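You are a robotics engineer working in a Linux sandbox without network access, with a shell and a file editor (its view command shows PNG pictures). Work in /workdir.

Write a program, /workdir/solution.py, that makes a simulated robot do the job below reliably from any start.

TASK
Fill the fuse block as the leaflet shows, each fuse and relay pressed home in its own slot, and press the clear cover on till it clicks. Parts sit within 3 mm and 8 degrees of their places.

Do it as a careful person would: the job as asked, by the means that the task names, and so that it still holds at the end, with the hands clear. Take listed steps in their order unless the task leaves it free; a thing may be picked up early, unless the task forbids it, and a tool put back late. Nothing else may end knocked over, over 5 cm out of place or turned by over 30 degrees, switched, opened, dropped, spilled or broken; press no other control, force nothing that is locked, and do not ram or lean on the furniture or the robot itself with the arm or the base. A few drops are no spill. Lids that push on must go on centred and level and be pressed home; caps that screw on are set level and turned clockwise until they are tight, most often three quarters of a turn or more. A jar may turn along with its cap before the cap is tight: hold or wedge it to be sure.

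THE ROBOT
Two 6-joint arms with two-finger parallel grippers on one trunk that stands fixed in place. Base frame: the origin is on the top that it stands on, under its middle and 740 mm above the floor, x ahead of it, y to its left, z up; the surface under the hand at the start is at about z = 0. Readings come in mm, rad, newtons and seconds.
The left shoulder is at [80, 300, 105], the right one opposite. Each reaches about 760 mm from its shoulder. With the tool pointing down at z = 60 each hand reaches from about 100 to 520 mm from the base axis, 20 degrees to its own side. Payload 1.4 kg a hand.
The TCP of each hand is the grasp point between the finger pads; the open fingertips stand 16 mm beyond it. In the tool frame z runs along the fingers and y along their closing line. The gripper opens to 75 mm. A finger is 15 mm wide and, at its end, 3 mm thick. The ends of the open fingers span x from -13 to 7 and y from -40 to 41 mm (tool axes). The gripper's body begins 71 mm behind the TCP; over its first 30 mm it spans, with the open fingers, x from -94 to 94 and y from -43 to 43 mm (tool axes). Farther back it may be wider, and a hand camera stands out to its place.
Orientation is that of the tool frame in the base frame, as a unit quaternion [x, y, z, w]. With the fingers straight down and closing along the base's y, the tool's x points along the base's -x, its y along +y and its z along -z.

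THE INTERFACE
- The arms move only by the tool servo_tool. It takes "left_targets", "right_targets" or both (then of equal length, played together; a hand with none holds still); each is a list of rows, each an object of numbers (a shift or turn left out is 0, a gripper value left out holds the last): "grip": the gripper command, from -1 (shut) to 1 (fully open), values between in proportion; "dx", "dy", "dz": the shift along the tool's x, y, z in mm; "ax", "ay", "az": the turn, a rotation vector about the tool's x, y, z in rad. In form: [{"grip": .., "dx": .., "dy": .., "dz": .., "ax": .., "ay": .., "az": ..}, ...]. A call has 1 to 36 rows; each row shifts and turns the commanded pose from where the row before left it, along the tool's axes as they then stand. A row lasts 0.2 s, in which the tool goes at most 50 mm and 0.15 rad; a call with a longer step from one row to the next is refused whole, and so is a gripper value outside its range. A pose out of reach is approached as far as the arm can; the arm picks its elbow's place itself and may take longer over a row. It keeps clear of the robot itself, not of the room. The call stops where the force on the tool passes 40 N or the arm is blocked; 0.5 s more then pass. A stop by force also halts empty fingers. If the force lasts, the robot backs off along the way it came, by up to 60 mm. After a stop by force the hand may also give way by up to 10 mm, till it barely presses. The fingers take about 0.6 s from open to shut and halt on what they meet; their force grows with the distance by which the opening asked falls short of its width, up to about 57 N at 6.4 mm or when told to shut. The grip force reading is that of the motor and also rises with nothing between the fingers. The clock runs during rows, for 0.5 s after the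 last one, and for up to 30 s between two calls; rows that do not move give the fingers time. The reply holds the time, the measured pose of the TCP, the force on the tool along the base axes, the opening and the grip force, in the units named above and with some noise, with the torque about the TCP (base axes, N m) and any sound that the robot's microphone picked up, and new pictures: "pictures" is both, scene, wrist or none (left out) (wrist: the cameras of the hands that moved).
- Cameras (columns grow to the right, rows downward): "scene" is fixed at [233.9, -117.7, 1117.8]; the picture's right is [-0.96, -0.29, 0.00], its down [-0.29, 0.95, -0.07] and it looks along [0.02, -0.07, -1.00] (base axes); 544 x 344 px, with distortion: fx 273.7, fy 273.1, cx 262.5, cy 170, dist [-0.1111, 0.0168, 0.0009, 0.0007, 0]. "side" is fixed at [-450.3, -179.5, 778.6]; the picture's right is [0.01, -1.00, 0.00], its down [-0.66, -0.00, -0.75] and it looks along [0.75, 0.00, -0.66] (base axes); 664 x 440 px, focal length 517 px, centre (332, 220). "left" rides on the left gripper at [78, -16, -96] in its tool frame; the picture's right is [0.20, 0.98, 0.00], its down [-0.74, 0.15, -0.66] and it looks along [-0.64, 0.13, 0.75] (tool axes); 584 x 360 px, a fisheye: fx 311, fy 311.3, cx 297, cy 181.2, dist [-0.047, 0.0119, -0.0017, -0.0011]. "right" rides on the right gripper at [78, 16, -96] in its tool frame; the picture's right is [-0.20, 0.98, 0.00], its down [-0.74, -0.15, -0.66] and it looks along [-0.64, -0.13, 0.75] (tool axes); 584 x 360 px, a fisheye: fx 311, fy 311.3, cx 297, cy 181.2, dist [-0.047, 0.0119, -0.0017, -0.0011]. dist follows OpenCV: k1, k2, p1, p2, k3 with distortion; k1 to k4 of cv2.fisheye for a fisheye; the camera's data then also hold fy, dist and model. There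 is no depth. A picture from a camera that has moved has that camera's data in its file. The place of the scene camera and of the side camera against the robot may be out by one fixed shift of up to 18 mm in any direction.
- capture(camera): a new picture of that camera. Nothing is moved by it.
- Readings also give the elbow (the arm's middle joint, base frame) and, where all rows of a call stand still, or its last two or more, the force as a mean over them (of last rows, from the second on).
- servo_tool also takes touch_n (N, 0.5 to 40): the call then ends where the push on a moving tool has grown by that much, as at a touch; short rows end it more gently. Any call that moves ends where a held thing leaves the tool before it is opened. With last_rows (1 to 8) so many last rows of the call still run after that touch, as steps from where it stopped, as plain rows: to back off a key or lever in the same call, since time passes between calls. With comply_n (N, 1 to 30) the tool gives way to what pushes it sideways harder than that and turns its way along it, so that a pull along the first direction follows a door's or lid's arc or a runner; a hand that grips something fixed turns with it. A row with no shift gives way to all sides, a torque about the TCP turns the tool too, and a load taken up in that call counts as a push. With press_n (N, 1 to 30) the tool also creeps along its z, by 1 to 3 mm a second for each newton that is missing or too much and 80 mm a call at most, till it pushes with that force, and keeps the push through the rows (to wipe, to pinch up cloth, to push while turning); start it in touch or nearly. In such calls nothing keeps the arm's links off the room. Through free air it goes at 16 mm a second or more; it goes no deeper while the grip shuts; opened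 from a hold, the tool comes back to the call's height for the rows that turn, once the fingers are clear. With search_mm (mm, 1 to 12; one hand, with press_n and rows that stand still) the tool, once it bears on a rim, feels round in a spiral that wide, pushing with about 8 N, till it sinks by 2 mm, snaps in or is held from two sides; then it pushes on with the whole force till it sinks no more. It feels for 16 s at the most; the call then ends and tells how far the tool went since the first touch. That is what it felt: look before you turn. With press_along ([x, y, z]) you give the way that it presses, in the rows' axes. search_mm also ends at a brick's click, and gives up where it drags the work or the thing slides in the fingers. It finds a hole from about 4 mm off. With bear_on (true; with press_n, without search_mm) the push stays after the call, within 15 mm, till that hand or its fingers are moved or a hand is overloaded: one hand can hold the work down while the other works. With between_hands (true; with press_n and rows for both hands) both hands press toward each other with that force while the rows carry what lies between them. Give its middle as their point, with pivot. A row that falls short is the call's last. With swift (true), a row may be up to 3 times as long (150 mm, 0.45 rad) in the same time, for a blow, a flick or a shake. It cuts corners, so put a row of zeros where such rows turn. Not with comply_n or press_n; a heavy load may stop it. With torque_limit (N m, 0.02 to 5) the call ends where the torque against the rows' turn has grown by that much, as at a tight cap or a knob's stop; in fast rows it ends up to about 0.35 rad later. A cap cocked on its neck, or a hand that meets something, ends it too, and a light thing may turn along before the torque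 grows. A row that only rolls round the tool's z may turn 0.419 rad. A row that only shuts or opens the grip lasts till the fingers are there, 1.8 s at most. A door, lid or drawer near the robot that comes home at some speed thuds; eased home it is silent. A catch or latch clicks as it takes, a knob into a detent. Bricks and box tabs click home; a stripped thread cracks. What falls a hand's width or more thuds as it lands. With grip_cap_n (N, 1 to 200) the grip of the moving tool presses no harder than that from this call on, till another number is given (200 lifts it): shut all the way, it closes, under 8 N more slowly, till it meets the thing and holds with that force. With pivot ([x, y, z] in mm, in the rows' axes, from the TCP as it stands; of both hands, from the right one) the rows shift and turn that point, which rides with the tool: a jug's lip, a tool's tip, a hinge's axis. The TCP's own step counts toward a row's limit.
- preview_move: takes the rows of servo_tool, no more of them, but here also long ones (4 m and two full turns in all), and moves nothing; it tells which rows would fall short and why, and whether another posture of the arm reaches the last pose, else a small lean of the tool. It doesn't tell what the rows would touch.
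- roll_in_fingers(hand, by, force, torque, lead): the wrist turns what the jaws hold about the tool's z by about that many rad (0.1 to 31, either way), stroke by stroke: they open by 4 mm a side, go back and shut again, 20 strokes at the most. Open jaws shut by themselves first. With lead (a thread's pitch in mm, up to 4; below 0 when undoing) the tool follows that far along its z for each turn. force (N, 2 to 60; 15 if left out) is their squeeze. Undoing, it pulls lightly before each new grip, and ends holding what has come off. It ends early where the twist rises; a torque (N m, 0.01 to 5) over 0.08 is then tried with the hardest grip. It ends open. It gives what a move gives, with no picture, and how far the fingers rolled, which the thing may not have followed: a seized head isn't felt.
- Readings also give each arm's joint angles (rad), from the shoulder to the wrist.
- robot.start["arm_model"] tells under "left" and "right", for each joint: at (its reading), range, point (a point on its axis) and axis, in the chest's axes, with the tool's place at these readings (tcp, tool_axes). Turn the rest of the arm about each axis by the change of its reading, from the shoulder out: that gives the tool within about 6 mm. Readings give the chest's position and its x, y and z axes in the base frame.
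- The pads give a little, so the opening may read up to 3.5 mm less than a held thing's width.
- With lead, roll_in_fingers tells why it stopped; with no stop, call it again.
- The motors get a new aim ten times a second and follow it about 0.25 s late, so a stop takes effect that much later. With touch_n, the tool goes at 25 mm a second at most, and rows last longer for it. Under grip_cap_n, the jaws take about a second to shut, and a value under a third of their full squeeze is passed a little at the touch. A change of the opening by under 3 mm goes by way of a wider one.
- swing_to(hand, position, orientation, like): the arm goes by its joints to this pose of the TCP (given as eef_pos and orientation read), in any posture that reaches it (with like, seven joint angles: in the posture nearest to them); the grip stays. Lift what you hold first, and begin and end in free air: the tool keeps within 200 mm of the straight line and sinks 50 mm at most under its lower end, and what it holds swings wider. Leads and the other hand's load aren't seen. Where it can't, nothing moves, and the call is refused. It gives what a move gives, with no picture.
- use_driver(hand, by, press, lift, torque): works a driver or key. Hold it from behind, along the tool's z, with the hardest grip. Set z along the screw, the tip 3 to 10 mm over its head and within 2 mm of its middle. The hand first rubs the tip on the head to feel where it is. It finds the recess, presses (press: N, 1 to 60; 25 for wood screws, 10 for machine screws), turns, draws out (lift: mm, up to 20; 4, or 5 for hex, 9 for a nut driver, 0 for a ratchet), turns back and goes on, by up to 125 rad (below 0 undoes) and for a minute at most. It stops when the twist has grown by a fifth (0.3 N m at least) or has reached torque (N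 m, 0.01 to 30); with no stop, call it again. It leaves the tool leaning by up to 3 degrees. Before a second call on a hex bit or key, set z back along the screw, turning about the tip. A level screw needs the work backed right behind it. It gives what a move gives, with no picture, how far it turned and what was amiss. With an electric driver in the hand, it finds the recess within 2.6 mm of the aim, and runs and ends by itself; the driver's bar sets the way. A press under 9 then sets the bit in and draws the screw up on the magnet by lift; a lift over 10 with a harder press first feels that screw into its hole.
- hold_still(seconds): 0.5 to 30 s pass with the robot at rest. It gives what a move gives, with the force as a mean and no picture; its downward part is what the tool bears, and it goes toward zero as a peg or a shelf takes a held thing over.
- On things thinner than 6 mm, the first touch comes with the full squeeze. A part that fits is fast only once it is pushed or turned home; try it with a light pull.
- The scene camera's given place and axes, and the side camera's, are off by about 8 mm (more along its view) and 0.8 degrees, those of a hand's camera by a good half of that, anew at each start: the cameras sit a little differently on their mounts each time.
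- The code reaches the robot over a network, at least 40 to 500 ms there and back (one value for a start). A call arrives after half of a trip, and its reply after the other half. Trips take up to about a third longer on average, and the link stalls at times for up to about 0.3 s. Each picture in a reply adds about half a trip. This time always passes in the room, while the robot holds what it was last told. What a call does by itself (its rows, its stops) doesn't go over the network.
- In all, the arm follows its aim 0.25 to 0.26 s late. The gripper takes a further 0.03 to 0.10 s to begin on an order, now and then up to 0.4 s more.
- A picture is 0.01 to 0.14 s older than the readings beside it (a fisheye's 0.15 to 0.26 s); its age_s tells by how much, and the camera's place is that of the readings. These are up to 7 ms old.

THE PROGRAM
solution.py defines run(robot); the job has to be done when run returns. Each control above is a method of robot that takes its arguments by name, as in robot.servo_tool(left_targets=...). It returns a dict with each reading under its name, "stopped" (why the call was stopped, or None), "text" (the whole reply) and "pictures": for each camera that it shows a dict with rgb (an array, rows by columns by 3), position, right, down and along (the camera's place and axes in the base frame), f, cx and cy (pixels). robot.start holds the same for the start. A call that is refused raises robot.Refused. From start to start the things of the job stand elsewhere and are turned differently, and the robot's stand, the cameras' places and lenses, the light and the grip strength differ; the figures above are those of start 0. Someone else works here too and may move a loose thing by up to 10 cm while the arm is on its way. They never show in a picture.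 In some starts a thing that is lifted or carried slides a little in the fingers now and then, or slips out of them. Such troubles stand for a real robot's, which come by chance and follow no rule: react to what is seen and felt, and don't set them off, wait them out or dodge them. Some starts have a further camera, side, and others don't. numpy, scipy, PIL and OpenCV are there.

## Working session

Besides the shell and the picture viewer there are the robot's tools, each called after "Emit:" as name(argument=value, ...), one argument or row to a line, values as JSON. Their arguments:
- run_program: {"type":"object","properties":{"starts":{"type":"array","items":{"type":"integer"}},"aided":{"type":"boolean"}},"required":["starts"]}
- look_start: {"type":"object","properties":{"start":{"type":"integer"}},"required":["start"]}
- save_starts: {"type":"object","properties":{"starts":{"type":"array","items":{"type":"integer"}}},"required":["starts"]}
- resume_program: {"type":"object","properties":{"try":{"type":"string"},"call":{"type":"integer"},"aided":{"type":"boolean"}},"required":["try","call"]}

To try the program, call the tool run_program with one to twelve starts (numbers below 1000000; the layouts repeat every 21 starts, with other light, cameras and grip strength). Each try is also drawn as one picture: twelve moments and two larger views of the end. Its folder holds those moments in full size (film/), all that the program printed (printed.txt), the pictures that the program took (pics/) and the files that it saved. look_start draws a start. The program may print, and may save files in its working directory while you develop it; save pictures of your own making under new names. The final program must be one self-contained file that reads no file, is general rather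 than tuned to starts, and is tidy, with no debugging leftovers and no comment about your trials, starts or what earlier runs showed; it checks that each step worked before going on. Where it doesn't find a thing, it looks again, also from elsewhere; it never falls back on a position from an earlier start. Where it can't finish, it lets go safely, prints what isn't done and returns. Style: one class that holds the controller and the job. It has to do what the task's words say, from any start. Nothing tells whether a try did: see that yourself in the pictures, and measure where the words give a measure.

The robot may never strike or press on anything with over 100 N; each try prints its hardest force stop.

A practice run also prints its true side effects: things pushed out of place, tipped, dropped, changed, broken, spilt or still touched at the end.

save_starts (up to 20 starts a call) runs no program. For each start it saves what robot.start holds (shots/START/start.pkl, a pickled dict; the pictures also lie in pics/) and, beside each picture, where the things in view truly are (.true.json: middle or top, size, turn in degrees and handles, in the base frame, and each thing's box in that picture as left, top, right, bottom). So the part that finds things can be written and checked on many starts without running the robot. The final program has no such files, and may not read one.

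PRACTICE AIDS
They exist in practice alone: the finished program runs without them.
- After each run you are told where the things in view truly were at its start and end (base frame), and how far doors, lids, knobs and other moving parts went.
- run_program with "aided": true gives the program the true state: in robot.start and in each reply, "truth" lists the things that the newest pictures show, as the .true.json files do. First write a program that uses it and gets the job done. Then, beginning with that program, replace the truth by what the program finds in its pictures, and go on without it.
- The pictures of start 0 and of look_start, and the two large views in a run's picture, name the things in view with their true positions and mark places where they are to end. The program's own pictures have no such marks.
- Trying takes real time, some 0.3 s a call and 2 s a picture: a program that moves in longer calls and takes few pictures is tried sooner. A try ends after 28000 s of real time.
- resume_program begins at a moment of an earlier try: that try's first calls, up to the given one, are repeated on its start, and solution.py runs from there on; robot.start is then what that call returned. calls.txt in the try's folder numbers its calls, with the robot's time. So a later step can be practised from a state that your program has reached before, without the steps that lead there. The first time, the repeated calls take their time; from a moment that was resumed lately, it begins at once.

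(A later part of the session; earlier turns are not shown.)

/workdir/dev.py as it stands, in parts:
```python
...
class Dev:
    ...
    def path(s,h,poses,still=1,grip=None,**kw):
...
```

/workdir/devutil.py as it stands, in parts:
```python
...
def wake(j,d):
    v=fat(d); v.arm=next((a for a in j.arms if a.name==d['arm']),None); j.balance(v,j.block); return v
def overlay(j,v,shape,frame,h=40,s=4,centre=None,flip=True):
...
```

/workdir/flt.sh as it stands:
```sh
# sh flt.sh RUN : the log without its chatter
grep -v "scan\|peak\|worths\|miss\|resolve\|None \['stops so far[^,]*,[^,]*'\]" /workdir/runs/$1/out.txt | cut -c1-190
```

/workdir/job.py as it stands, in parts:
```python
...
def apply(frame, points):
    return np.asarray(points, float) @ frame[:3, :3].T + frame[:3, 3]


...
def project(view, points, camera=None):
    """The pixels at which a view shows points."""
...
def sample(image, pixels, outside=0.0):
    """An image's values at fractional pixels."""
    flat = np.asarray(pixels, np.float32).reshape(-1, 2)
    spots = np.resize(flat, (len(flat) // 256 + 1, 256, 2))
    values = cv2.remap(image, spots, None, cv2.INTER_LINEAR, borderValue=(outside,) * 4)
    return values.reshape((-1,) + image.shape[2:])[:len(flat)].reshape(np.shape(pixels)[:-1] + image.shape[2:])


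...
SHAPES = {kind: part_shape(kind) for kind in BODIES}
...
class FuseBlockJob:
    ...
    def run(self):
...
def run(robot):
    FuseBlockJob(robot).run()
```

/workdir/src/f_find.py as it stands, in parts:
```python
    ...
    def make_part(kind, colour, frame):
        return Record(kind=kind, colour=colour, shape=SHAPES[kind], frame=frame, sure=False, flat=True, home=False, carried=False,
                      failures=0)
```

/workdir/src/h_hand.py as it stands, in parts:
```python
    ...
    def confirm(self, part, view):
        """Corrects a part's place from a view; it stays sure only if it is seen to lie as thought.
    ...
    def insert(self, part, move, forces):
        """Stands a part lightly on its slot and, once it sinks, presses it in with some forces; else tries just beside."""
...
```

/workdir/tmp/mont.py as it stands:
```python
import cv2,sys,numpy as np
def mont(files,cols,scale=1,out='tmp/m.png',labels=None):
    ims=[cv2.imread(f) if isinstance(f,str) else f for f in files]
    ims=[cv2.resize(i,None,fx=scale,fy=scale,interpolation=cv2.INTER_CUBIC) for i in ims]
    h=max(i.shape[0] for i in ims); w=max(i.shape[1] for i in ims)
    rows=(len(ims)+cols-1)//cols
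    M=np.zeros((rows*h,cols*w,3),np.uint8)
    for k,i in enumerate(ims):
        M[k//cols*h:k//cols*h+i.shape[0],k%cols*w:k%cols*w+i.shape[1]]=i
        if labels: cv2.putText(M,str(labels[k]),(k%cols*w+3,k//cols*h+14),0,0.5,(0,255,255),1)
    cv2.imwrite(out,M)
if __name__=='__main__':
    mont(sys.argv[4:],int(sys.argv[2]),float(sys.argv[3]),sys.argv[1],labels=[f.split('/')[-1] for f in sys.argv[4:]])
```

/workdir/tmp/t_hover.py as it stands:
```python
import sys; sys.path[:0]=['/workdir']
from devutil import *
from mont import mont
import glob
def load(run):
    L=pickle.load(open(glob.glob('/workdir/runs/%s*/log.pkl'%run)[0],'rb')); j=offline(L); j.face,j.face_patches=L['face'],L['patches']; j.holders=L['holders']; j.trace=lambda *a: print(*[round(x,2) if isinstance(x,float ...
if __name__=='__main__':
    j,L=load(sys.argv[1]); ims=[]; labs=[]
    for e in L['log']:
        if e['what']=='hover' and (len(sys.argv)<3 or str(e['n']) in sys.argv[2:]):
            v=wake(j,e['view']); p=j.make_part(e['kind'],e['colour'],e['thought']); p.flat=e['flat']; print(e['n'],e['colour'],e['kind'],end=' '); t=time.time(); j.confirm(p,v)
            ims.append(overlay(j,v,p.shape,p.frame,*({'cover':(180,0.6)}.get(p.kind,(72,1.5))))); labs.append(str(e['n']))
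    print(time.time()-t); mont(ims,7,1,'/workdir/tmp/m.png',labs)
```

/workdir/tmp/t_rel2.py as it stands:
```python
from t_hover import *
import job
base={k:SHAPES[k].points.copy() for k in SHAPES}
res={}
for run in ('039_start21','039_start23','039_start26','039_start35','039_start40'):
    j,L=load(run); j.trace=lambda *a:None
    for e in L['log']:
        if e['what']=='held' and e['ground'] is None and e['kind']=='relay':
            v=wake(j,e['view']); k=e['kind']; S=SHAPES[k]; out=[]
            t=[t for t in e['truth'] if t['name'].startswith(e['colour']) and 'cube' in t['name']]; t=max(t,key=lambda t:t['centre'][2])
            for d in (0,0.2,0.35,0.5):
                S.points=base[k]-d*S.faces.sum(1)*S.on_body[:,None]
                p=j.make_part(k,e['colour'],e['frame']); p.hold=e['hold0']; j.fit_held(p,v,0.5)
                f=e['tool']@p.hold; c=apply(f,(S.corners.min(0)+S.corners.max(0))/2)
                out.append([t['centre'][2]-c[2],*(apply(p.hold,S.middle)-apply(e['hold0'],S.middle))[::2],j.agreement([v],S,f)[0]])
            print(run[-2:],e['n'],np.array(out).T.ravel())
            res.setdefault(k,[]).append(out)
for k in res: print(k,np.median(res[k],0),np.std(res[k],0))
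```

```bash
cd /workdir/tmp; python3 - <<'E'
s=open('t_rel2.py').read()
s=s.replace("S.points=base[k]-d*S.faces.sum(1)*S.on_body[:,None]","S.points=base[k]-d*S.faces.sum(1)*S.on_body[:,None]; S.boxes=B.copy(); S.boxes[0,0]+=d; S.boxes[0,1]-=d")
s=s.replace("res={}","res={}; B=SHAPES['relay'].boxes.copy()").replace("print(run[-2:]","0 and print(run[-2:]")
open('t_rel2.py','w').write(s)
E
python3 t_rel2.py
```

```text
relay [[ 1.73 -0.7   0.53  0.85]
 [ 1.03 -0.08 -0.27  0.86]
 [ 0.31  0.28 -0.69  0.85]
 [-0.22  0.61 -1.29  0.76]] [[0.66 0.44 1.13 0.1 ]
 [0.56 0.43 1.05 0.11]
 [0.51 0.47 1.02 0.11]
 [0.7  0.59 1.05 0.1 ]]
```

```bash
cd /workdir; cat tmp/sub.py; ls runs/039_start40/pics | grep png | tail -45 | tr '\n' ' '; grep -n -B3 -A3 "SURVEY 459" runs/039_start40/out.txt | cut -c1-120; awk '/SURVEY 459/{f=1} f' runs/039_start40/out.txt | grep -v "scan\|peak\|worths" | head -30 | cut -c1-160
```

```text
def sub(p,old,new):
    p='/workdir/src/'+p+'.py'*(not p.endswith('.py')); s=open(p).read(); assert s.count(old)==1,(p,s.count(old),old); open(p,'w').write(s.replace(old,new))
def between(p,a,b,new):
    p='/workdir/src/'+p+'.py'*(not p.endswith('.py')); s=open(p).read(); i=s.index(a); k=s.index(b,i) if b else len(s); open(p,'w').write(s[:i]+new+s[k:])
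390_right.png 394_right.png 399_right.png 404_right.png 412_right.png 425_right.png 428_right.png 431_right.png 445_right.png 448_right.png 451_right.png 457_right.png 461_right.png 466_right.png 474_right.png 480_right.png 483_right.png 487_right.png 492_right.png 496_right.png 500_right.png 504_right.png 512_right.png 515_right.png 518_right.png 522_right.png 525_right.png 528_right.png 531_right.png 534_right.png 537_right.png 541_right.png 544_right.png 547_right.png 550_right.png 554_right.png 557_right.png 563_right.png 568_right.png 572_right.png 580_right.png 583_right.png 589_right.png 593_right.png 597_right.png 321-      check 0.94 0.00
322-      check 0.85 1.00
323-      check 0.96 1.00
324:SURVEY 459 1095
325-      scan 1.18
326-      scan 0.96
327-      scan 0.79
SURVEY 459 1095
      resolve maxi green True [ 0.83  0.47  0.51 -0.44  0.68 -0.3   0.15  1.  ] True
   parts mg[59, -10] cb[310, 128]
MOVE n 499 t 1202 green maxi at [ 59. -10.  11.] right  x 0 0 open 43.20 43.20 HOME [ 58. -10.   0.]
      confirm 0.75 0.74 0.39 0.00 [ 0.22  0.29 -0.11 -0.03 -0.   -0.88]
       T-me [14.5 -0.4 -0.3] yaw 90.0 tilt 0 (me 0)
      miss [ 0.14 -0.76  0.93]
      closed 27.80 [ 0.01  1.01 -0.27]
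      ! 506 1219  ['heard: pop'] w 27.80
      held False 16 moved [-0.64  0.11 -0.66] [-0.16  0.4   0.02] [0.73 0.87] w 27.80 T-me [14.  -1.4  0.1] yaw 90.0 tilt 0 (me 1)
      miss [ 1.3  -0.61  1.11]
      miss [-1.44 -0.24 -1.02]
      held True 20 moved [ 1.65  0.11 -1.76] [ 0.   -3.68  0.03] [0.52 0.62] w 27.80 T-me [15.7 -1.5 -1.8] yaw 90.0 tilt 1 (me 4)
      note [ 0.    0.    0.16 -0.43 -0.07 20.  ] False T-me [15.7 -1.5 -1.8] yaw 90.0 tilt 1 (me 4)
      press 12 False None [-0.2 -1.1  8.1]
      note [ 0.14 -0.38 -4.95 20.  ] False T-me [15.5 -1.3 -2. ] yaw 90.0 tilt 0 (me 4)
      press 20 False None [-1.1  0.6 14.8]
      ! 518 1242  ['heard: snap'] w 27.80
      press 28 True None [ 0.3  1.4 19.3]
   HOME 1247
      check 0.70 1.00
      check 0.61 1.00
      check 0.18 1.00
      check 0.76 1.00
      check 0.73 0.00
      check 0.21 1.00
      check 0.51 1.00
      check 0.43 1.00
      check 1.00 1.00
      check 0.92 1.00
```

```bash
cd /workdir; P=runs/039_start40/pics; python3 tmp/mont.py tmp/m.png 2 1.1 $P/522_right.png $P/525_right.png $P/512_right.png $P/515_right.png; python3 - <<'E'
import sys; sys.path.insert(0,'/workdir')
for l in open('/workdir/runs/039_start40/calls.txt'):
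    w=l.split()
    if w[0].isdigit() and 1085<float(w[1])<1100: print(l.strip())
E
```

```text
454 1086.0 s servo_tool
455 1087.5 s servo_tool
456 1089.4 s servo_tool
457 1090.9 s servo_tool
458 1093.8 s servo_tool
459 1094.9 s servo_tool
460 1096.5 s servo_tool
461 1099.3 s servo_tool
```

View /workdir/tmp/m.png

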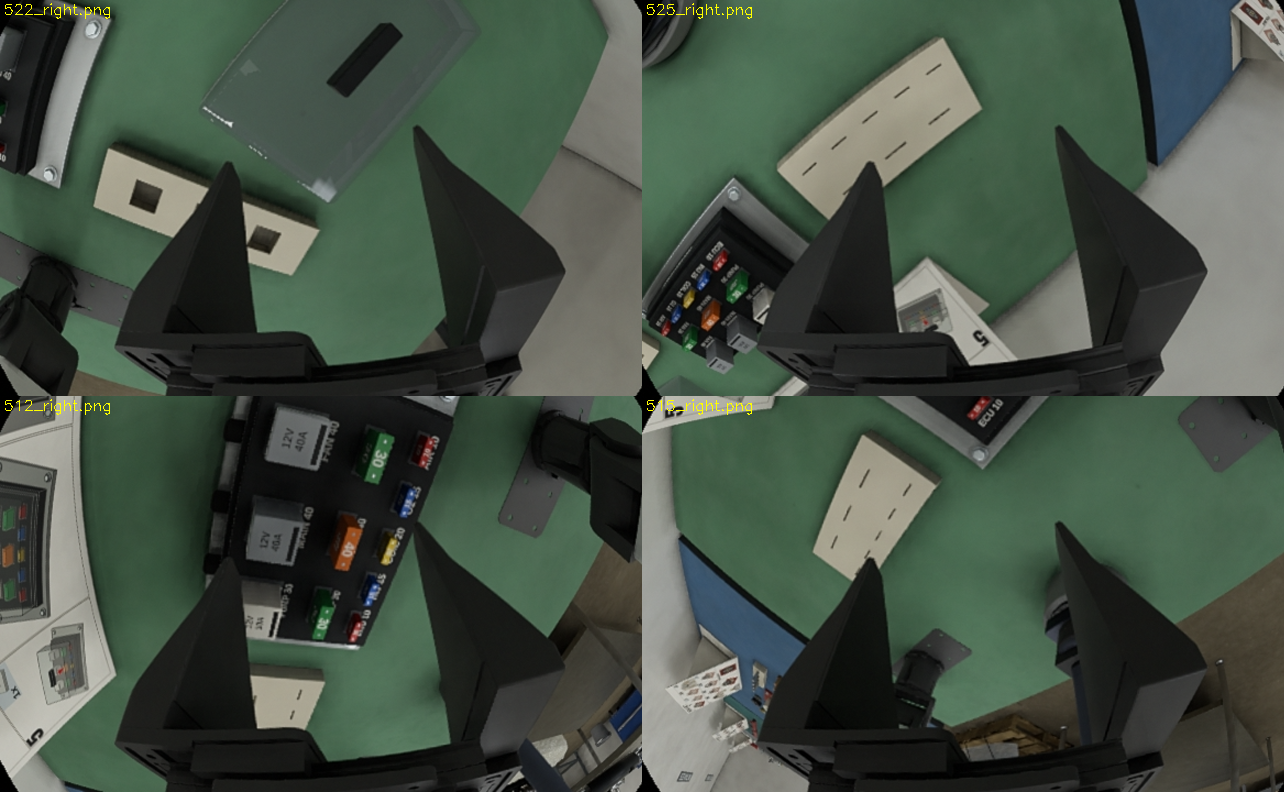

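```bash
cd /workdir; sh flt.sh 039_start23 | awk '/^MOVE/{n++} n>=5&&n<=6' | cut -c1-150 | head -60; for s in 23 26 21 40; do echo == $s; sh flt.sh 039_start$s | grep -B4 "^RECOVER" | grep -v "note\|press\|held" | cut -c1-190; done
```

```text
MOVE n 167 t 416 yellow small at [ 3. 34.  3.] right  x 40 50 open 33.10 33.10 HOME [  0. -41.   0.]
      confirm 0.96 0.73 0.84 0.00 [-0.78  0.07 -1.44 -0.01  0.44 -0.  ]
       T-me [11.9  4.3  0.5] yaw -173.0 tilt 90 (me 90)
      closed 18.00 [2.22 0.59 0.01]
      held True 16 moved [0.23 0.41 0.51] [-0.3   0.46  0.4 ] [0.63 0.81] w 18.00 T-me [12.9  3.2  1.3] yaw -176.0 tilt 90 (me 90)
      held False 29 moved [-0.19 -0.16  0.05] [-0.05  0.77  0.1 ] [0.79 0.68] w 18.00 T-me [11.5  1.9 -0.2] yaw 89.0 tilt 2 (me 1)
      note [ 0.    0.   -0.7   0.62 -0.7  14.  ] False T-me [11.7  2.3 -0.4] yaw 89.0 tilt 2 (me 0)
      ! 184 448  ["right hand out of reach, approached as far as the arm can: row 3 (row 3: the arm would meet the robot's body; short by 7.0 mm and 0
      ! 185 448  ["right hand out of reach, approached as far as the arm can: row 1 (row 1: the arm would meet the robot's body; short by 10.0 mm and 
      press 12 False None [-0.6  0.2  4.8]
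      note [-0.72  0.66 -1.13 11.  ] False T-me [11.9  2.3  0.9] yaw 90.0 tilt 2 (me 1)
      note [ 0.    2.2   0.33 -1.09 -0.48 14.  ] False T-me [11.3  2.4 -0.5] yaw 89.0 tilt 1 (me 1)
      ! 193 460  ["right hand out of reach, approached as far as the arm can: row 3 (row 3: the arm would meet the robot's body; short by 7.0 mm and 0
      ! 194 461  ["right hand out of reach, approached as far as the arm can: row 1 (row 1: the arm would meet the robot's body; short by 11.0 mm and 
      press 12 False None [-3.9  1.3  4.9]
      note [ 0.08  0.4  -3.21  0.  ] False T-me [11.9  2.1  1.2] yaw 90.0 tilt 1 (me 0)
      ! 206 481  ['heard: snap'] w 0.20
      press 12 True None [-1.7 -0.4 12.3]
   HOME 483
MOVE n 208 t 483 blue small at [-152.  151.  -31.] right  x 0 0 open 33.10 33.10 HOME [-35. -41.   0.]
      confirm 0.94 0.76 0.14 0.00 [ 1.17 -0.99 -0.07 -0.03 -0.01 -0.4 ]
       T-me [9.8 3.6 0.6] yaw 36.0 tilt 0 (me 0)
      closed 17.80 [-0.52 -0.02 -1.05]
      held False 20 moved [-0.3  -0.09 -0.13] [ 0.1  -0.75 -0.07] [0.82 0.82] w 17.80 T-me [11.4  2.1  1.1] yaw 90.0 tilt 1 (me 1)
      held True 17 moved [ 0.56 -0.04 -0.91] [ 0.04 -4.13 -0.03] [0.81 0.24] w 17.80 T-me [11.6  2.  -0.2] yaw 90.0 tilt 1 (me 4)
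      note [ 0.    0.   -0.57 -1.42  0.03 17.  ] False T-me [11.6  2.  -0.2] yaw 90.0 tilt 1 (me 4)
      press 12 False None [ 0.5 -0.9 14.3]
      note [-0.28 -1.32 -0.14 17.  ] False T-me [11.5  1.7  0.4] yaw 90.0 tilt 1 (me 4)
      held True 18 moved [ 0.05 -0.04 -0.12] [ 0.08  1.1  -0.1 ] [0.9  0.49] w 17.80 T-me [11.8  1.3  0.1] yaw 90.0 tilt 4 (me 0)
      note [ 0.    2.2   0.86  1.51  0.01 18.  ] False T-me [11.8  1.3  0.1] yaw 90.0 tilt 4 (me 0)
      press 12 False None [ 1.8  0.1 14. ]
      note [ 0.61  3.23 -0.04 18.  ] False T-me [11.5  1.8  0.4] yaw 90.0 tilt 4 (me 0)
      held True 15 moved [0.02 0.02 0.05] [-0.03 -0.99  0.04] [0.8  0.17] w 17.80 T-me [11.6  1.9 -0.1] yaw 90.0 tilt 3 (me 1)
      note [ 0.   -2.2  -0.72 -0.69  0.04 15.  ] False T-me [11.6  1.9 -0.1] yaw 90.0 tilt 3 (me 1)
      press 12 False None [-0.7  0.6 15.2]
      note [-0.55 -2.89 -0.11 15.  ] False T-me [11.3  2.4  0.6] yaw 90.0 tilt 4 (me 2)
      held True 17 moved [ 0.8   0.19 -1.07] [ 0.06  1.49 -0.19] [0.82 0.81] w 17.80 T-me [12.7  1.5 -1. ] yaw 90.0 tilt 5 (me 1)
      note [ 2.2   0.   -0.56 -0.36 -0.01 17.  ] False T-me [12.7  1.5 -1. ] yaw 90.0 tilt 5 (me 1)
      press 12 False None [-1.   0.5 11.4]
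      note [ 1.03 -0.4  -1.27 17.  ] False T-me [12.   2.3 -0.4] yaw 90.0 tilt 5 (me 1)
      held True 18 moved [-0.77 -0.1   0.97] [ 0.   -1.55  0.07] [0.87 0.24] w 17.80 T-me [11.8  2.1 -0. ] yaw 90.0 tilt 3 (me 2)
      note [-2.2   0.    0.57  2.81  0.04 18.  ] False T-me [11.8  2.1 -0. ] yaw 90.0 tilt 3 (me 2)
      held True 17 moved [ 0.51 -0.03 -0.87] [-0.03  0.46  0.07] [0.77 0.67] w 17.80 T-me [12.3  1.8 -0.8] yaw 90.0 tilt 4 (me 0)
      note [-2.2   0.    0.78 -0.45 -0.01 17.  ] False T-me [12.3  1.8 -0.8] yaw 90.0 tilt 4 (me 0)
      press 12 False None [ 0.4 -0.5 12.3]
      note [-0.75  0.09 -1.48 17.  ] False T-me [12.5  1.2 -0.4] yaw 90.0 tilt 4 (me 0)
      held True 18 moved [-0.56 -0.13  0.93] [ 0.05  0.54 -0.01] [0.78 0.43] w 17.80 T-me [12.2  1.4 -0. ] yaw 90.0 tilt 4 (me 0)
      note [ 0.    4.4  -1.05 -0.1   0.02 18.  ] False T-me [12.2  1.4 -0. ] yaw 90.0 tilt 4 (me 0)
      press 12 False None [-0.2 -0.3 14.5]
      note [-0.66  4.38 -0.1  18.  ] False T-me [11.8  2.2  0.6] yaw 90.0 tilt 4 (me 1)
      held True 14 moved [ 0.07 -0.06 -0.06] [-0.    0.98  0.04] [0.84 0.51] w 17.80 T-me [12.   1.9 -0. ] yaw 90.0 tilt 4 (me 1)
      note [ 0.   -4.4   0.28 -0.37  0.01 14.  ] False T-me [12.   1.9 -0. ] yaw 90.0 tilt 4 (me 1)
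      press 12 False None [ 2.3  0.5 14.7]
      note [ 0.1  -4.69 -0.09 14.  ] False T-me [12.1  1.3  0.5] yaw 90.0 tilt 4 (me 1)
RECOVER 281 it does not go into its slot w 17.80 True
FIND AGAIN 287 blue small
   parts rg[-6, -144] rw[226, -190] mg[-314, 109]/90 mg[-238, 82]/90 mo[-442, -27]/90 sr[-115, -86]/91 sb[-154, 149]/90 cb[357, 109]
== 23
RECOVER 281 it does not go into its slot w 17.80 True
--
MOVE n 347 t 724 red small at [-115.  -86.  -36.] right  z 18 15 open 26.40 26.40 to [ 6. 33.  3.]
      confirm 0.95 0.67 0.88 0.00 [0.12 0.42 0.37 1.71 1.37 2.5 ]
       T-me [11.   0.4 -0.7] yaw -177.0 tilt 90 (me 89)
      closed 17.80 [ 0.03  0.14 -0.36]
RECOVER 355 the fingers did not close on it squarely w 26.00 False
== 26
      confirm 0.93 0.82 0.89 0.00 [-0.21 -0.08 -0.67 -0.01 -0.11 -0.  ]
       T-me [10.8 -1.1  0.5] yaw 19.0 tilt 90 (me 90)
      closed 17.80 [ 0.34  0.33 -0.01]
      ! 223 536  ['right hand out of reach, approached as far as the arm can: row 1 (row 1: the arm would meet the other arm; short by 11.0 mm and 0.035 rad)'] w 17.80
RECOVER 223 the arm was stopped on its way w 17.80 True
--
MOVE n 283 t 657 red small at [  3. -88. -42.] right  z 20 20 open 26.40 26.40 to [-6. 31.  3.]
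      confirm 0.90 0.72 0.86 0.04 [-2.41  0.05  0.05  0.01  0.19 -0.03]
       T-me [9.5 1.8 0.6] yaw 2.0 tilt 90 (me 90)
      closed 0.00 [-0.8  -6.31 -0.61]
RECOVER 291 the fingers did not close on it squarely w 25.90 False
--
MOVE n 298 t 690 red small at [ 14. -86. -41.] right  z 20 20 open 22.40 26.40 to [-6. 31.  3.]
      confirm 0.92 0.77 0.89 0.02 [ 0.3  -0.05  0.02 -0.01 -0.97 -0.03]
       T-me [9.3 1.5 0.4] yaw 3.0 tilt 90 (me 90)
      closed 0.00 [-0.56 -5.46 -0.77]
RECOVER 305 the fingers did not close on it squarely w 21.90 False
== 21
   HOME 494
MOVE n 222 t 494 green maxi at [-112.   73.  -22.] right  x 12 10 open 43.20 43.20 HOME [-58. -10.   0.]
      confirm 0.42 0.41 0.20 0.00 [ 0.77  0.26 -0.02  1.43 -0.35  1.27]
       T-me [ 0.8  1.2 -0.1] yaw 142.0 tilt 22 (me 22)
RECOVER 225 it does not lie as thought w 43.00 False
== 40
      closed 28.00 [-0.85 -0.13  0.23]
MOVE n 205 t 520 green maxi at [ 1. 34.  4.] right  x 40 50 open 43.20 43.20 HOME [ 58. -10.   0.]
      confirm -0.79 0.60 0.83 0.00 [ 1.17  0.09 -1.96 -0.02 -0.09 -0.04]
       T-me [12.4 -0.5  0.5] yaw 46.0 tilt 90 (me 90)
RECOVER 208 it does not lie as thought w 42.90 False
```

```bash
cd /workdir; grep -h -A6 "^MOVE.* z " runs/039_start*/out.txt | grep "^MOVE\|closed" | cut -c1-120; cd tmp; cat > t_h2.py <<'E'
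from t_hover import *
ims=[]; labs=[]
for a in sys.argv[1:]:
    run,ns=a.split(':'); j,L=load(run)
    for e in L['log']:
        if e['what']=='hover' and str(e['n']) in ns.split(','):
            v=wake(j,e['view']); p=j.make_part(e['kind'],e['colour'],e['thought']); p.flat=e['flat']; print(run,e['n'],e['colour'],e['kind'],end=' '); j.confirm(p,v)
            ims.append(overlay(j,v,p.shape,p.frame,*({'cover':(180,0.7)}.get(p.kind,(50,2.5))))); labs.append(run[-2:]+' '+str(e['n']))
mont(ims,5,1,'/workdir/tmp/m.png',labs)
E
python3 t_h2.py 039_start33:242,252,266,280,294 039_start40:208 039_start21:225 039_start26:286,301 039_start23:350
```

```text
MOVE n 256 t 561 orange maxi at [-365.  194.  -40.] right  z 30 30 open 35.60 35.60 to [-205.  102.  -40.]
      closed 21.90 [0.51 1.42 1.64]
MOVE n 268 t 590 orange maxi at [-194.  103.  -40.] right  x 35 55 open 43.20 43.20 HOME [  0. -10.   0.]
MOVE n 347 t 724 red small at [-115.  -86.  -36.] right  z 18 15 open 26.40 26.40 to [ 6. 33.  3.]
      closed 17.80 [ 0.03  0.14 -0.36]
MOVE n 362 t 756 red small at [-117.  -86.  -37.] right  z 12 10 open 17.40 26.40 to [ 6. 33.  3.]
      closed 11.10 [-0.02  0.09 -0.3 ]
MOVE n 283 t 657 red small at [  3. -88. -42.] right  z 20 20 open 26.40 26.40 to [-6. 31.  3.]
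      closed 0.00 [-0.8  -6.31 -0.61]
MOVE n 298 t 690 red small at [ 14. -86. -41.] right  z 20 20 open 22.40 26.40 to [-6. 31.  3.]
      closed 0.00 [-0.56 -5.46 -0.77]
MOVE n 312 t 726 red small at [ 15. -87. -41.] right  z 20 20 open 26.40 26.40 to [-6. 31.  3.]
      closed 11.70 [ 0.32 -0.16  0.47]
MOVE n 324 t 754 red small at [-1. 34.  3.] right  x 40 50 open 33.10 33.10 HOME [-70. -41.   0.]
MOVE n 444 t 980 green maxi at [-366.  149.  -40.] right  z 40 40 open 35.60 35.60 to [25. 30.  4.]
      closed 21.80 [-0.43  0.15 -0.19]
MOVE n 456 t 1006 green maxi at [35. 35.  4.] right  x 45 45 open 43.20 43.20 HOME [-58. -10.   0.]
MOVE n 239 t 494 yellow small at [-113.   19.  -31.] right  z 10 10 open 17.40 26.40 to [29. 36.  3.]
MOVE n 249 t 514 yellow small at [-112.   19.  -31.] right askew z 3 0 open 23.53 26.40 to [-6. 31.  3.]
MOVE n 263 t 546 yellow small at [-112.   20.  -31.] right askew z 2 0 open 21.98 26.40 to [-6. 31.  3.]
MOVE n 277 t 577 yellow small at [-112.   19.  -31.] right askew z 5 5 open 19.37 26.40 to [-6. 31.  3.]
MOVE n 291 t 607 yellow small at [-113.   19.  -31.] right  z 10 10 open 17.40 26.40 to [29. 36.  3.]
      closed 0.10 [-0.72  0.95  2.69]
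MOVE n 251 t 565 green maxi at [-375.  137.  -40.] left  z 25 25 open 35.60 35.60 to [-11.  33.   4.]
      closed 22.40 [2.13 2.34 6.13]
039_start33 242 yellow small confirm -0.02 0.21 0.84 0.0 [-2.18 -0.01  0.29 -0.    0.34 -0.  ]
039_start33 252 yellow small confirm 0.65 0.39 0.8 0.0 [-0.22 -0.01  0.65 -0.   -1.67 -0.01]
039_start33 266 yellow small confirm 0.34 0.34 0.82 0.0 [-0.1  -0.02 -0.63 -0.    0.87 -0.01]
039_start33 280 yellow small confirm 0.88 0.67 0.66 0.0 [-0.41 -0.01 -0.24  0.01 -1.26 -0.  ]
039_start33 294 yellow small confirm 0.93 0.68 0.74 0.0 [-1.84 -0.03 -0.27 -0.01  0.07 -0.  ]
039_start40 208 green maxi confirm -0.79 0.6 0.83 0.0 [ 1.17  0.09 -1.96 -0.02 -0.09 -0.04]
039_start21 225 green maxi confirm 0.42 0.41 0.2 0.0 [ 0.77  0.26 -0.02  1.43 -0.35  1.27]
039_start26 286 red small confirm 0.9 0.72 0.86 0.04 [-2.41  0.05  0.05  0.01  0.19 -0.03]
039_start26 301 red small confirm 0.92 0.77 0.89 0.02 [ 0.3  -0.05  0.02 -0.01 -0.97 -0.03]
039_start23 350 red small confirm 0.95 0.67 0.88 0.0 [0.12 0.42 0.37 1.71 1.37 2.5 ]
```

View /workdir/tmp/m.png

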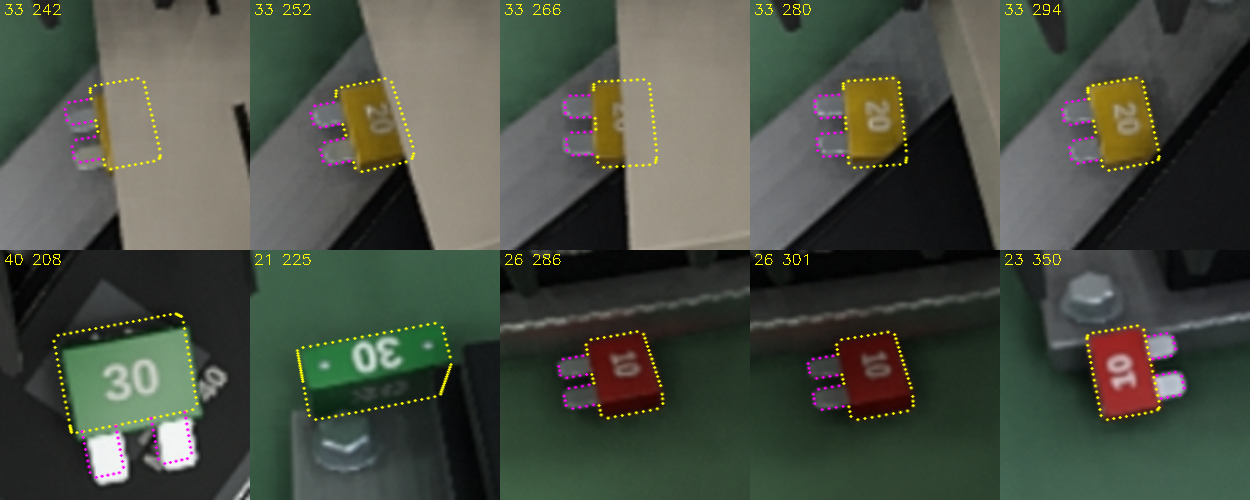

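```bash
cd /workdir; cat > tmp/t_peck.py <<'E'
import sys,re,glob,numpy as np
rows={}
for f in sorted(sum((glob.glob('/workdir/runs/%s_*/out.txt'%r) for r in sys.argv[1:]),[])):
    seq=[]
    def flush(ok):
        for i,s in enumerate(seq): rows.setdefault(kind,[]).append('%s(%.1f,%.1f)%s'%('' if i==0 else "'",s[0],s[1],'+' if ok and i==len(seq)-1 else '-'))
        seq.clear()
    for l in open(f):
        if l.startswith('MOVE'):
            if seq: flush(True)
            w=l.split(); kind=w[6]+('/' if int(w[w.index('open')-1])>25 else '')
        elif l.startswith('      note'):
            v=np.array(re.search(r'\[(.*?)\]',l)[1].split(),float)
            if len(v)==6: seq.append(v[:2]+v[2:4])
        elif l.startswith('   HOME'): flush(True)
        elif l.startswith('RECOVER'): flush(False)
for k,v in sorted(rows.items()): print(k,' '.join(v))
E
python3 tmp/t_peck.py 039; cd tmp; python3 - <<'E'
from t_hover import *
j,L=load('039_start40')
for e in L['log']:
    if e['what']=='hover' and e['n']==208:
        v=wake(j,e['view']); px=project(v,apply(e['frame'],[(x,y,z) for x in(-11,11) for y in (4.4,-4.4) for z in (3,18)])); print(sample(cv2.cvtColor(v.colours,cv2.COLOR_RGB2HSV),px))
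for run in ('039_start40','039_start21','039_start23','039_start26','039_start35'):
    j,L=load(run); out=[]
    for e in L['log']:
        if e['what']=='hover':
            v=wake(j,e['view']); m=(v.off_mat<0.12)&(v.free>0); out.append(np.percentile(v.colours[...,1][m],99) if m.sum()>5000 else 0)
    print(run,np.array(out).round())
E
```

```text
cover (-0.2,0.3)+ (0.9,1.0)+ (-0.7,0.0)+ (0.4,0.4)+
maxi (0.8,-0.5)+ (0.2,-0.4)+
maxi/ (1.4,1.1)+ (0.6,0.7)+ (1.2,0.9)+ (1.1,1.1)+ (0.6,1.4)+ (-0.1,1.6)- '(0.1,1.6)+ (0.2,1.1)+ (0.5,-0.3)+ (0.5,1.7)+ (-0.5,0.9)- '(0.1,4.8)- '(0.5,0.8)+ (1.4,0.6)+ (0.5,2.1)+ (0.5,0.2)+ (-0.1,-0.2)+
relay (-0.1,0.9)+ (0.5,-1.3)- '(-0.3,2.1)+ (0.5,0.6)- '(-0.4,1.3)+ (0.7,0.4)+ (-0.1,0.8)+ (-0.1,-0.6)- '(0.1,2.3)- '(0.5,-2.1)- '(1.6,0.2)- '(-2.2,0.0)+ (0.7,0.4)+ (-0.5,0.9)+ (0.5,-1.0)- '(-1.7,3.5)- '(-0.0,-2.5)- '(2.8,-0.8)- '(-1.2,-0.2)+ (-0.7,0.1)+ (-0.7,-0.5)- '(1.6,3.2)+ (-0.6,-0.1)+ (0.1,0.5)- '(-0.1,2.4)- '(-0.9,-1.6)+
relay/ (-0.8,-0.1)+
small (0.1,0.1)+ (-0.2,-0.2)+ (0.3,-0.0)+ (0.5,0.1)+ (0.7,-0.3)+ (1.1,-0.4)+ (-0.6,-1.4)- '(0.9,3.7)- '(-0.7,-2.9)- '(1.6,-0.4)- '(-1.6,2.8)- '(-1.4,-0.5)- '(-1.1,4.3)- '(0.3,-4.8)- (0.2,0.0)+ (0.4,-0.3)+ (0.4,-0.2)+ (0.1,-0.1)- '(-0.2,2.9)- '(0.3,-2.9)- '(1.2,0.4)+ (-0.2,-0.3)+ (0.5,-0.6)+ (-0.3,-0.3)+ (-0.5,-0.1)+ (0.9,-0.4)+ (0.7,-0.2)+ (-0.5,-0.2)+ (0.5,-0.7)+ (0.4,-0.4)+ (-0.1,0.2)+ (1.2,-0.1)+
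small/ (-0.5,0.6)+ (-0.7,0.6)- '(0.3,1.1)+ (-0.6,0.7)- '(-0.7,1.4)+ (0.4,0.8)+ (-0.3,0.9)+ (0.8,0.3)+ (-0.8,-0.6)+ (0.1,0.2)- '(-0.3,6.1)- '(0.5,0.5)+
[[133.65   0.33 147.23]
 [134.02   0.55  69.8 ]
 [133.77   0.3  147.11]
 [134.     0.4  133.97]
 [134.51   0.25 160.52]
 [131.83   0.49  71.25]
 [136.02   0.25 159.89]
 [134.98   0.29 153.25]]
039_start40 [149. 144. 148. 144. 135. 152. 157. 157. 137. 138. 136. 145. 145. 151. 145. 139. 149. 142. 148.]
039_start21 [130. 138. 134. 144. 139. 150. 130. 133. 134. 144. 148. 151. 147. 129. 148. 136. 147.]
039_start23 [133. 146. 147. 129. 145. 160. 161. 147. 138. 136. 149. 143. 156. 141. 142. 146. 146. 141. 171. 150. 155. 159.]
039_start26 [151. 130. 138. 132. 136. 163. 163. 129. 132. 132. 132. 129. 144. 151. 140. 172. 159. 148. 131. 146. 155. 139.]
039_start35 [148. 127. 137. 141. 126. 122. 136. 164. 151. 152. 153. 153. 151. 156. 139.]
```

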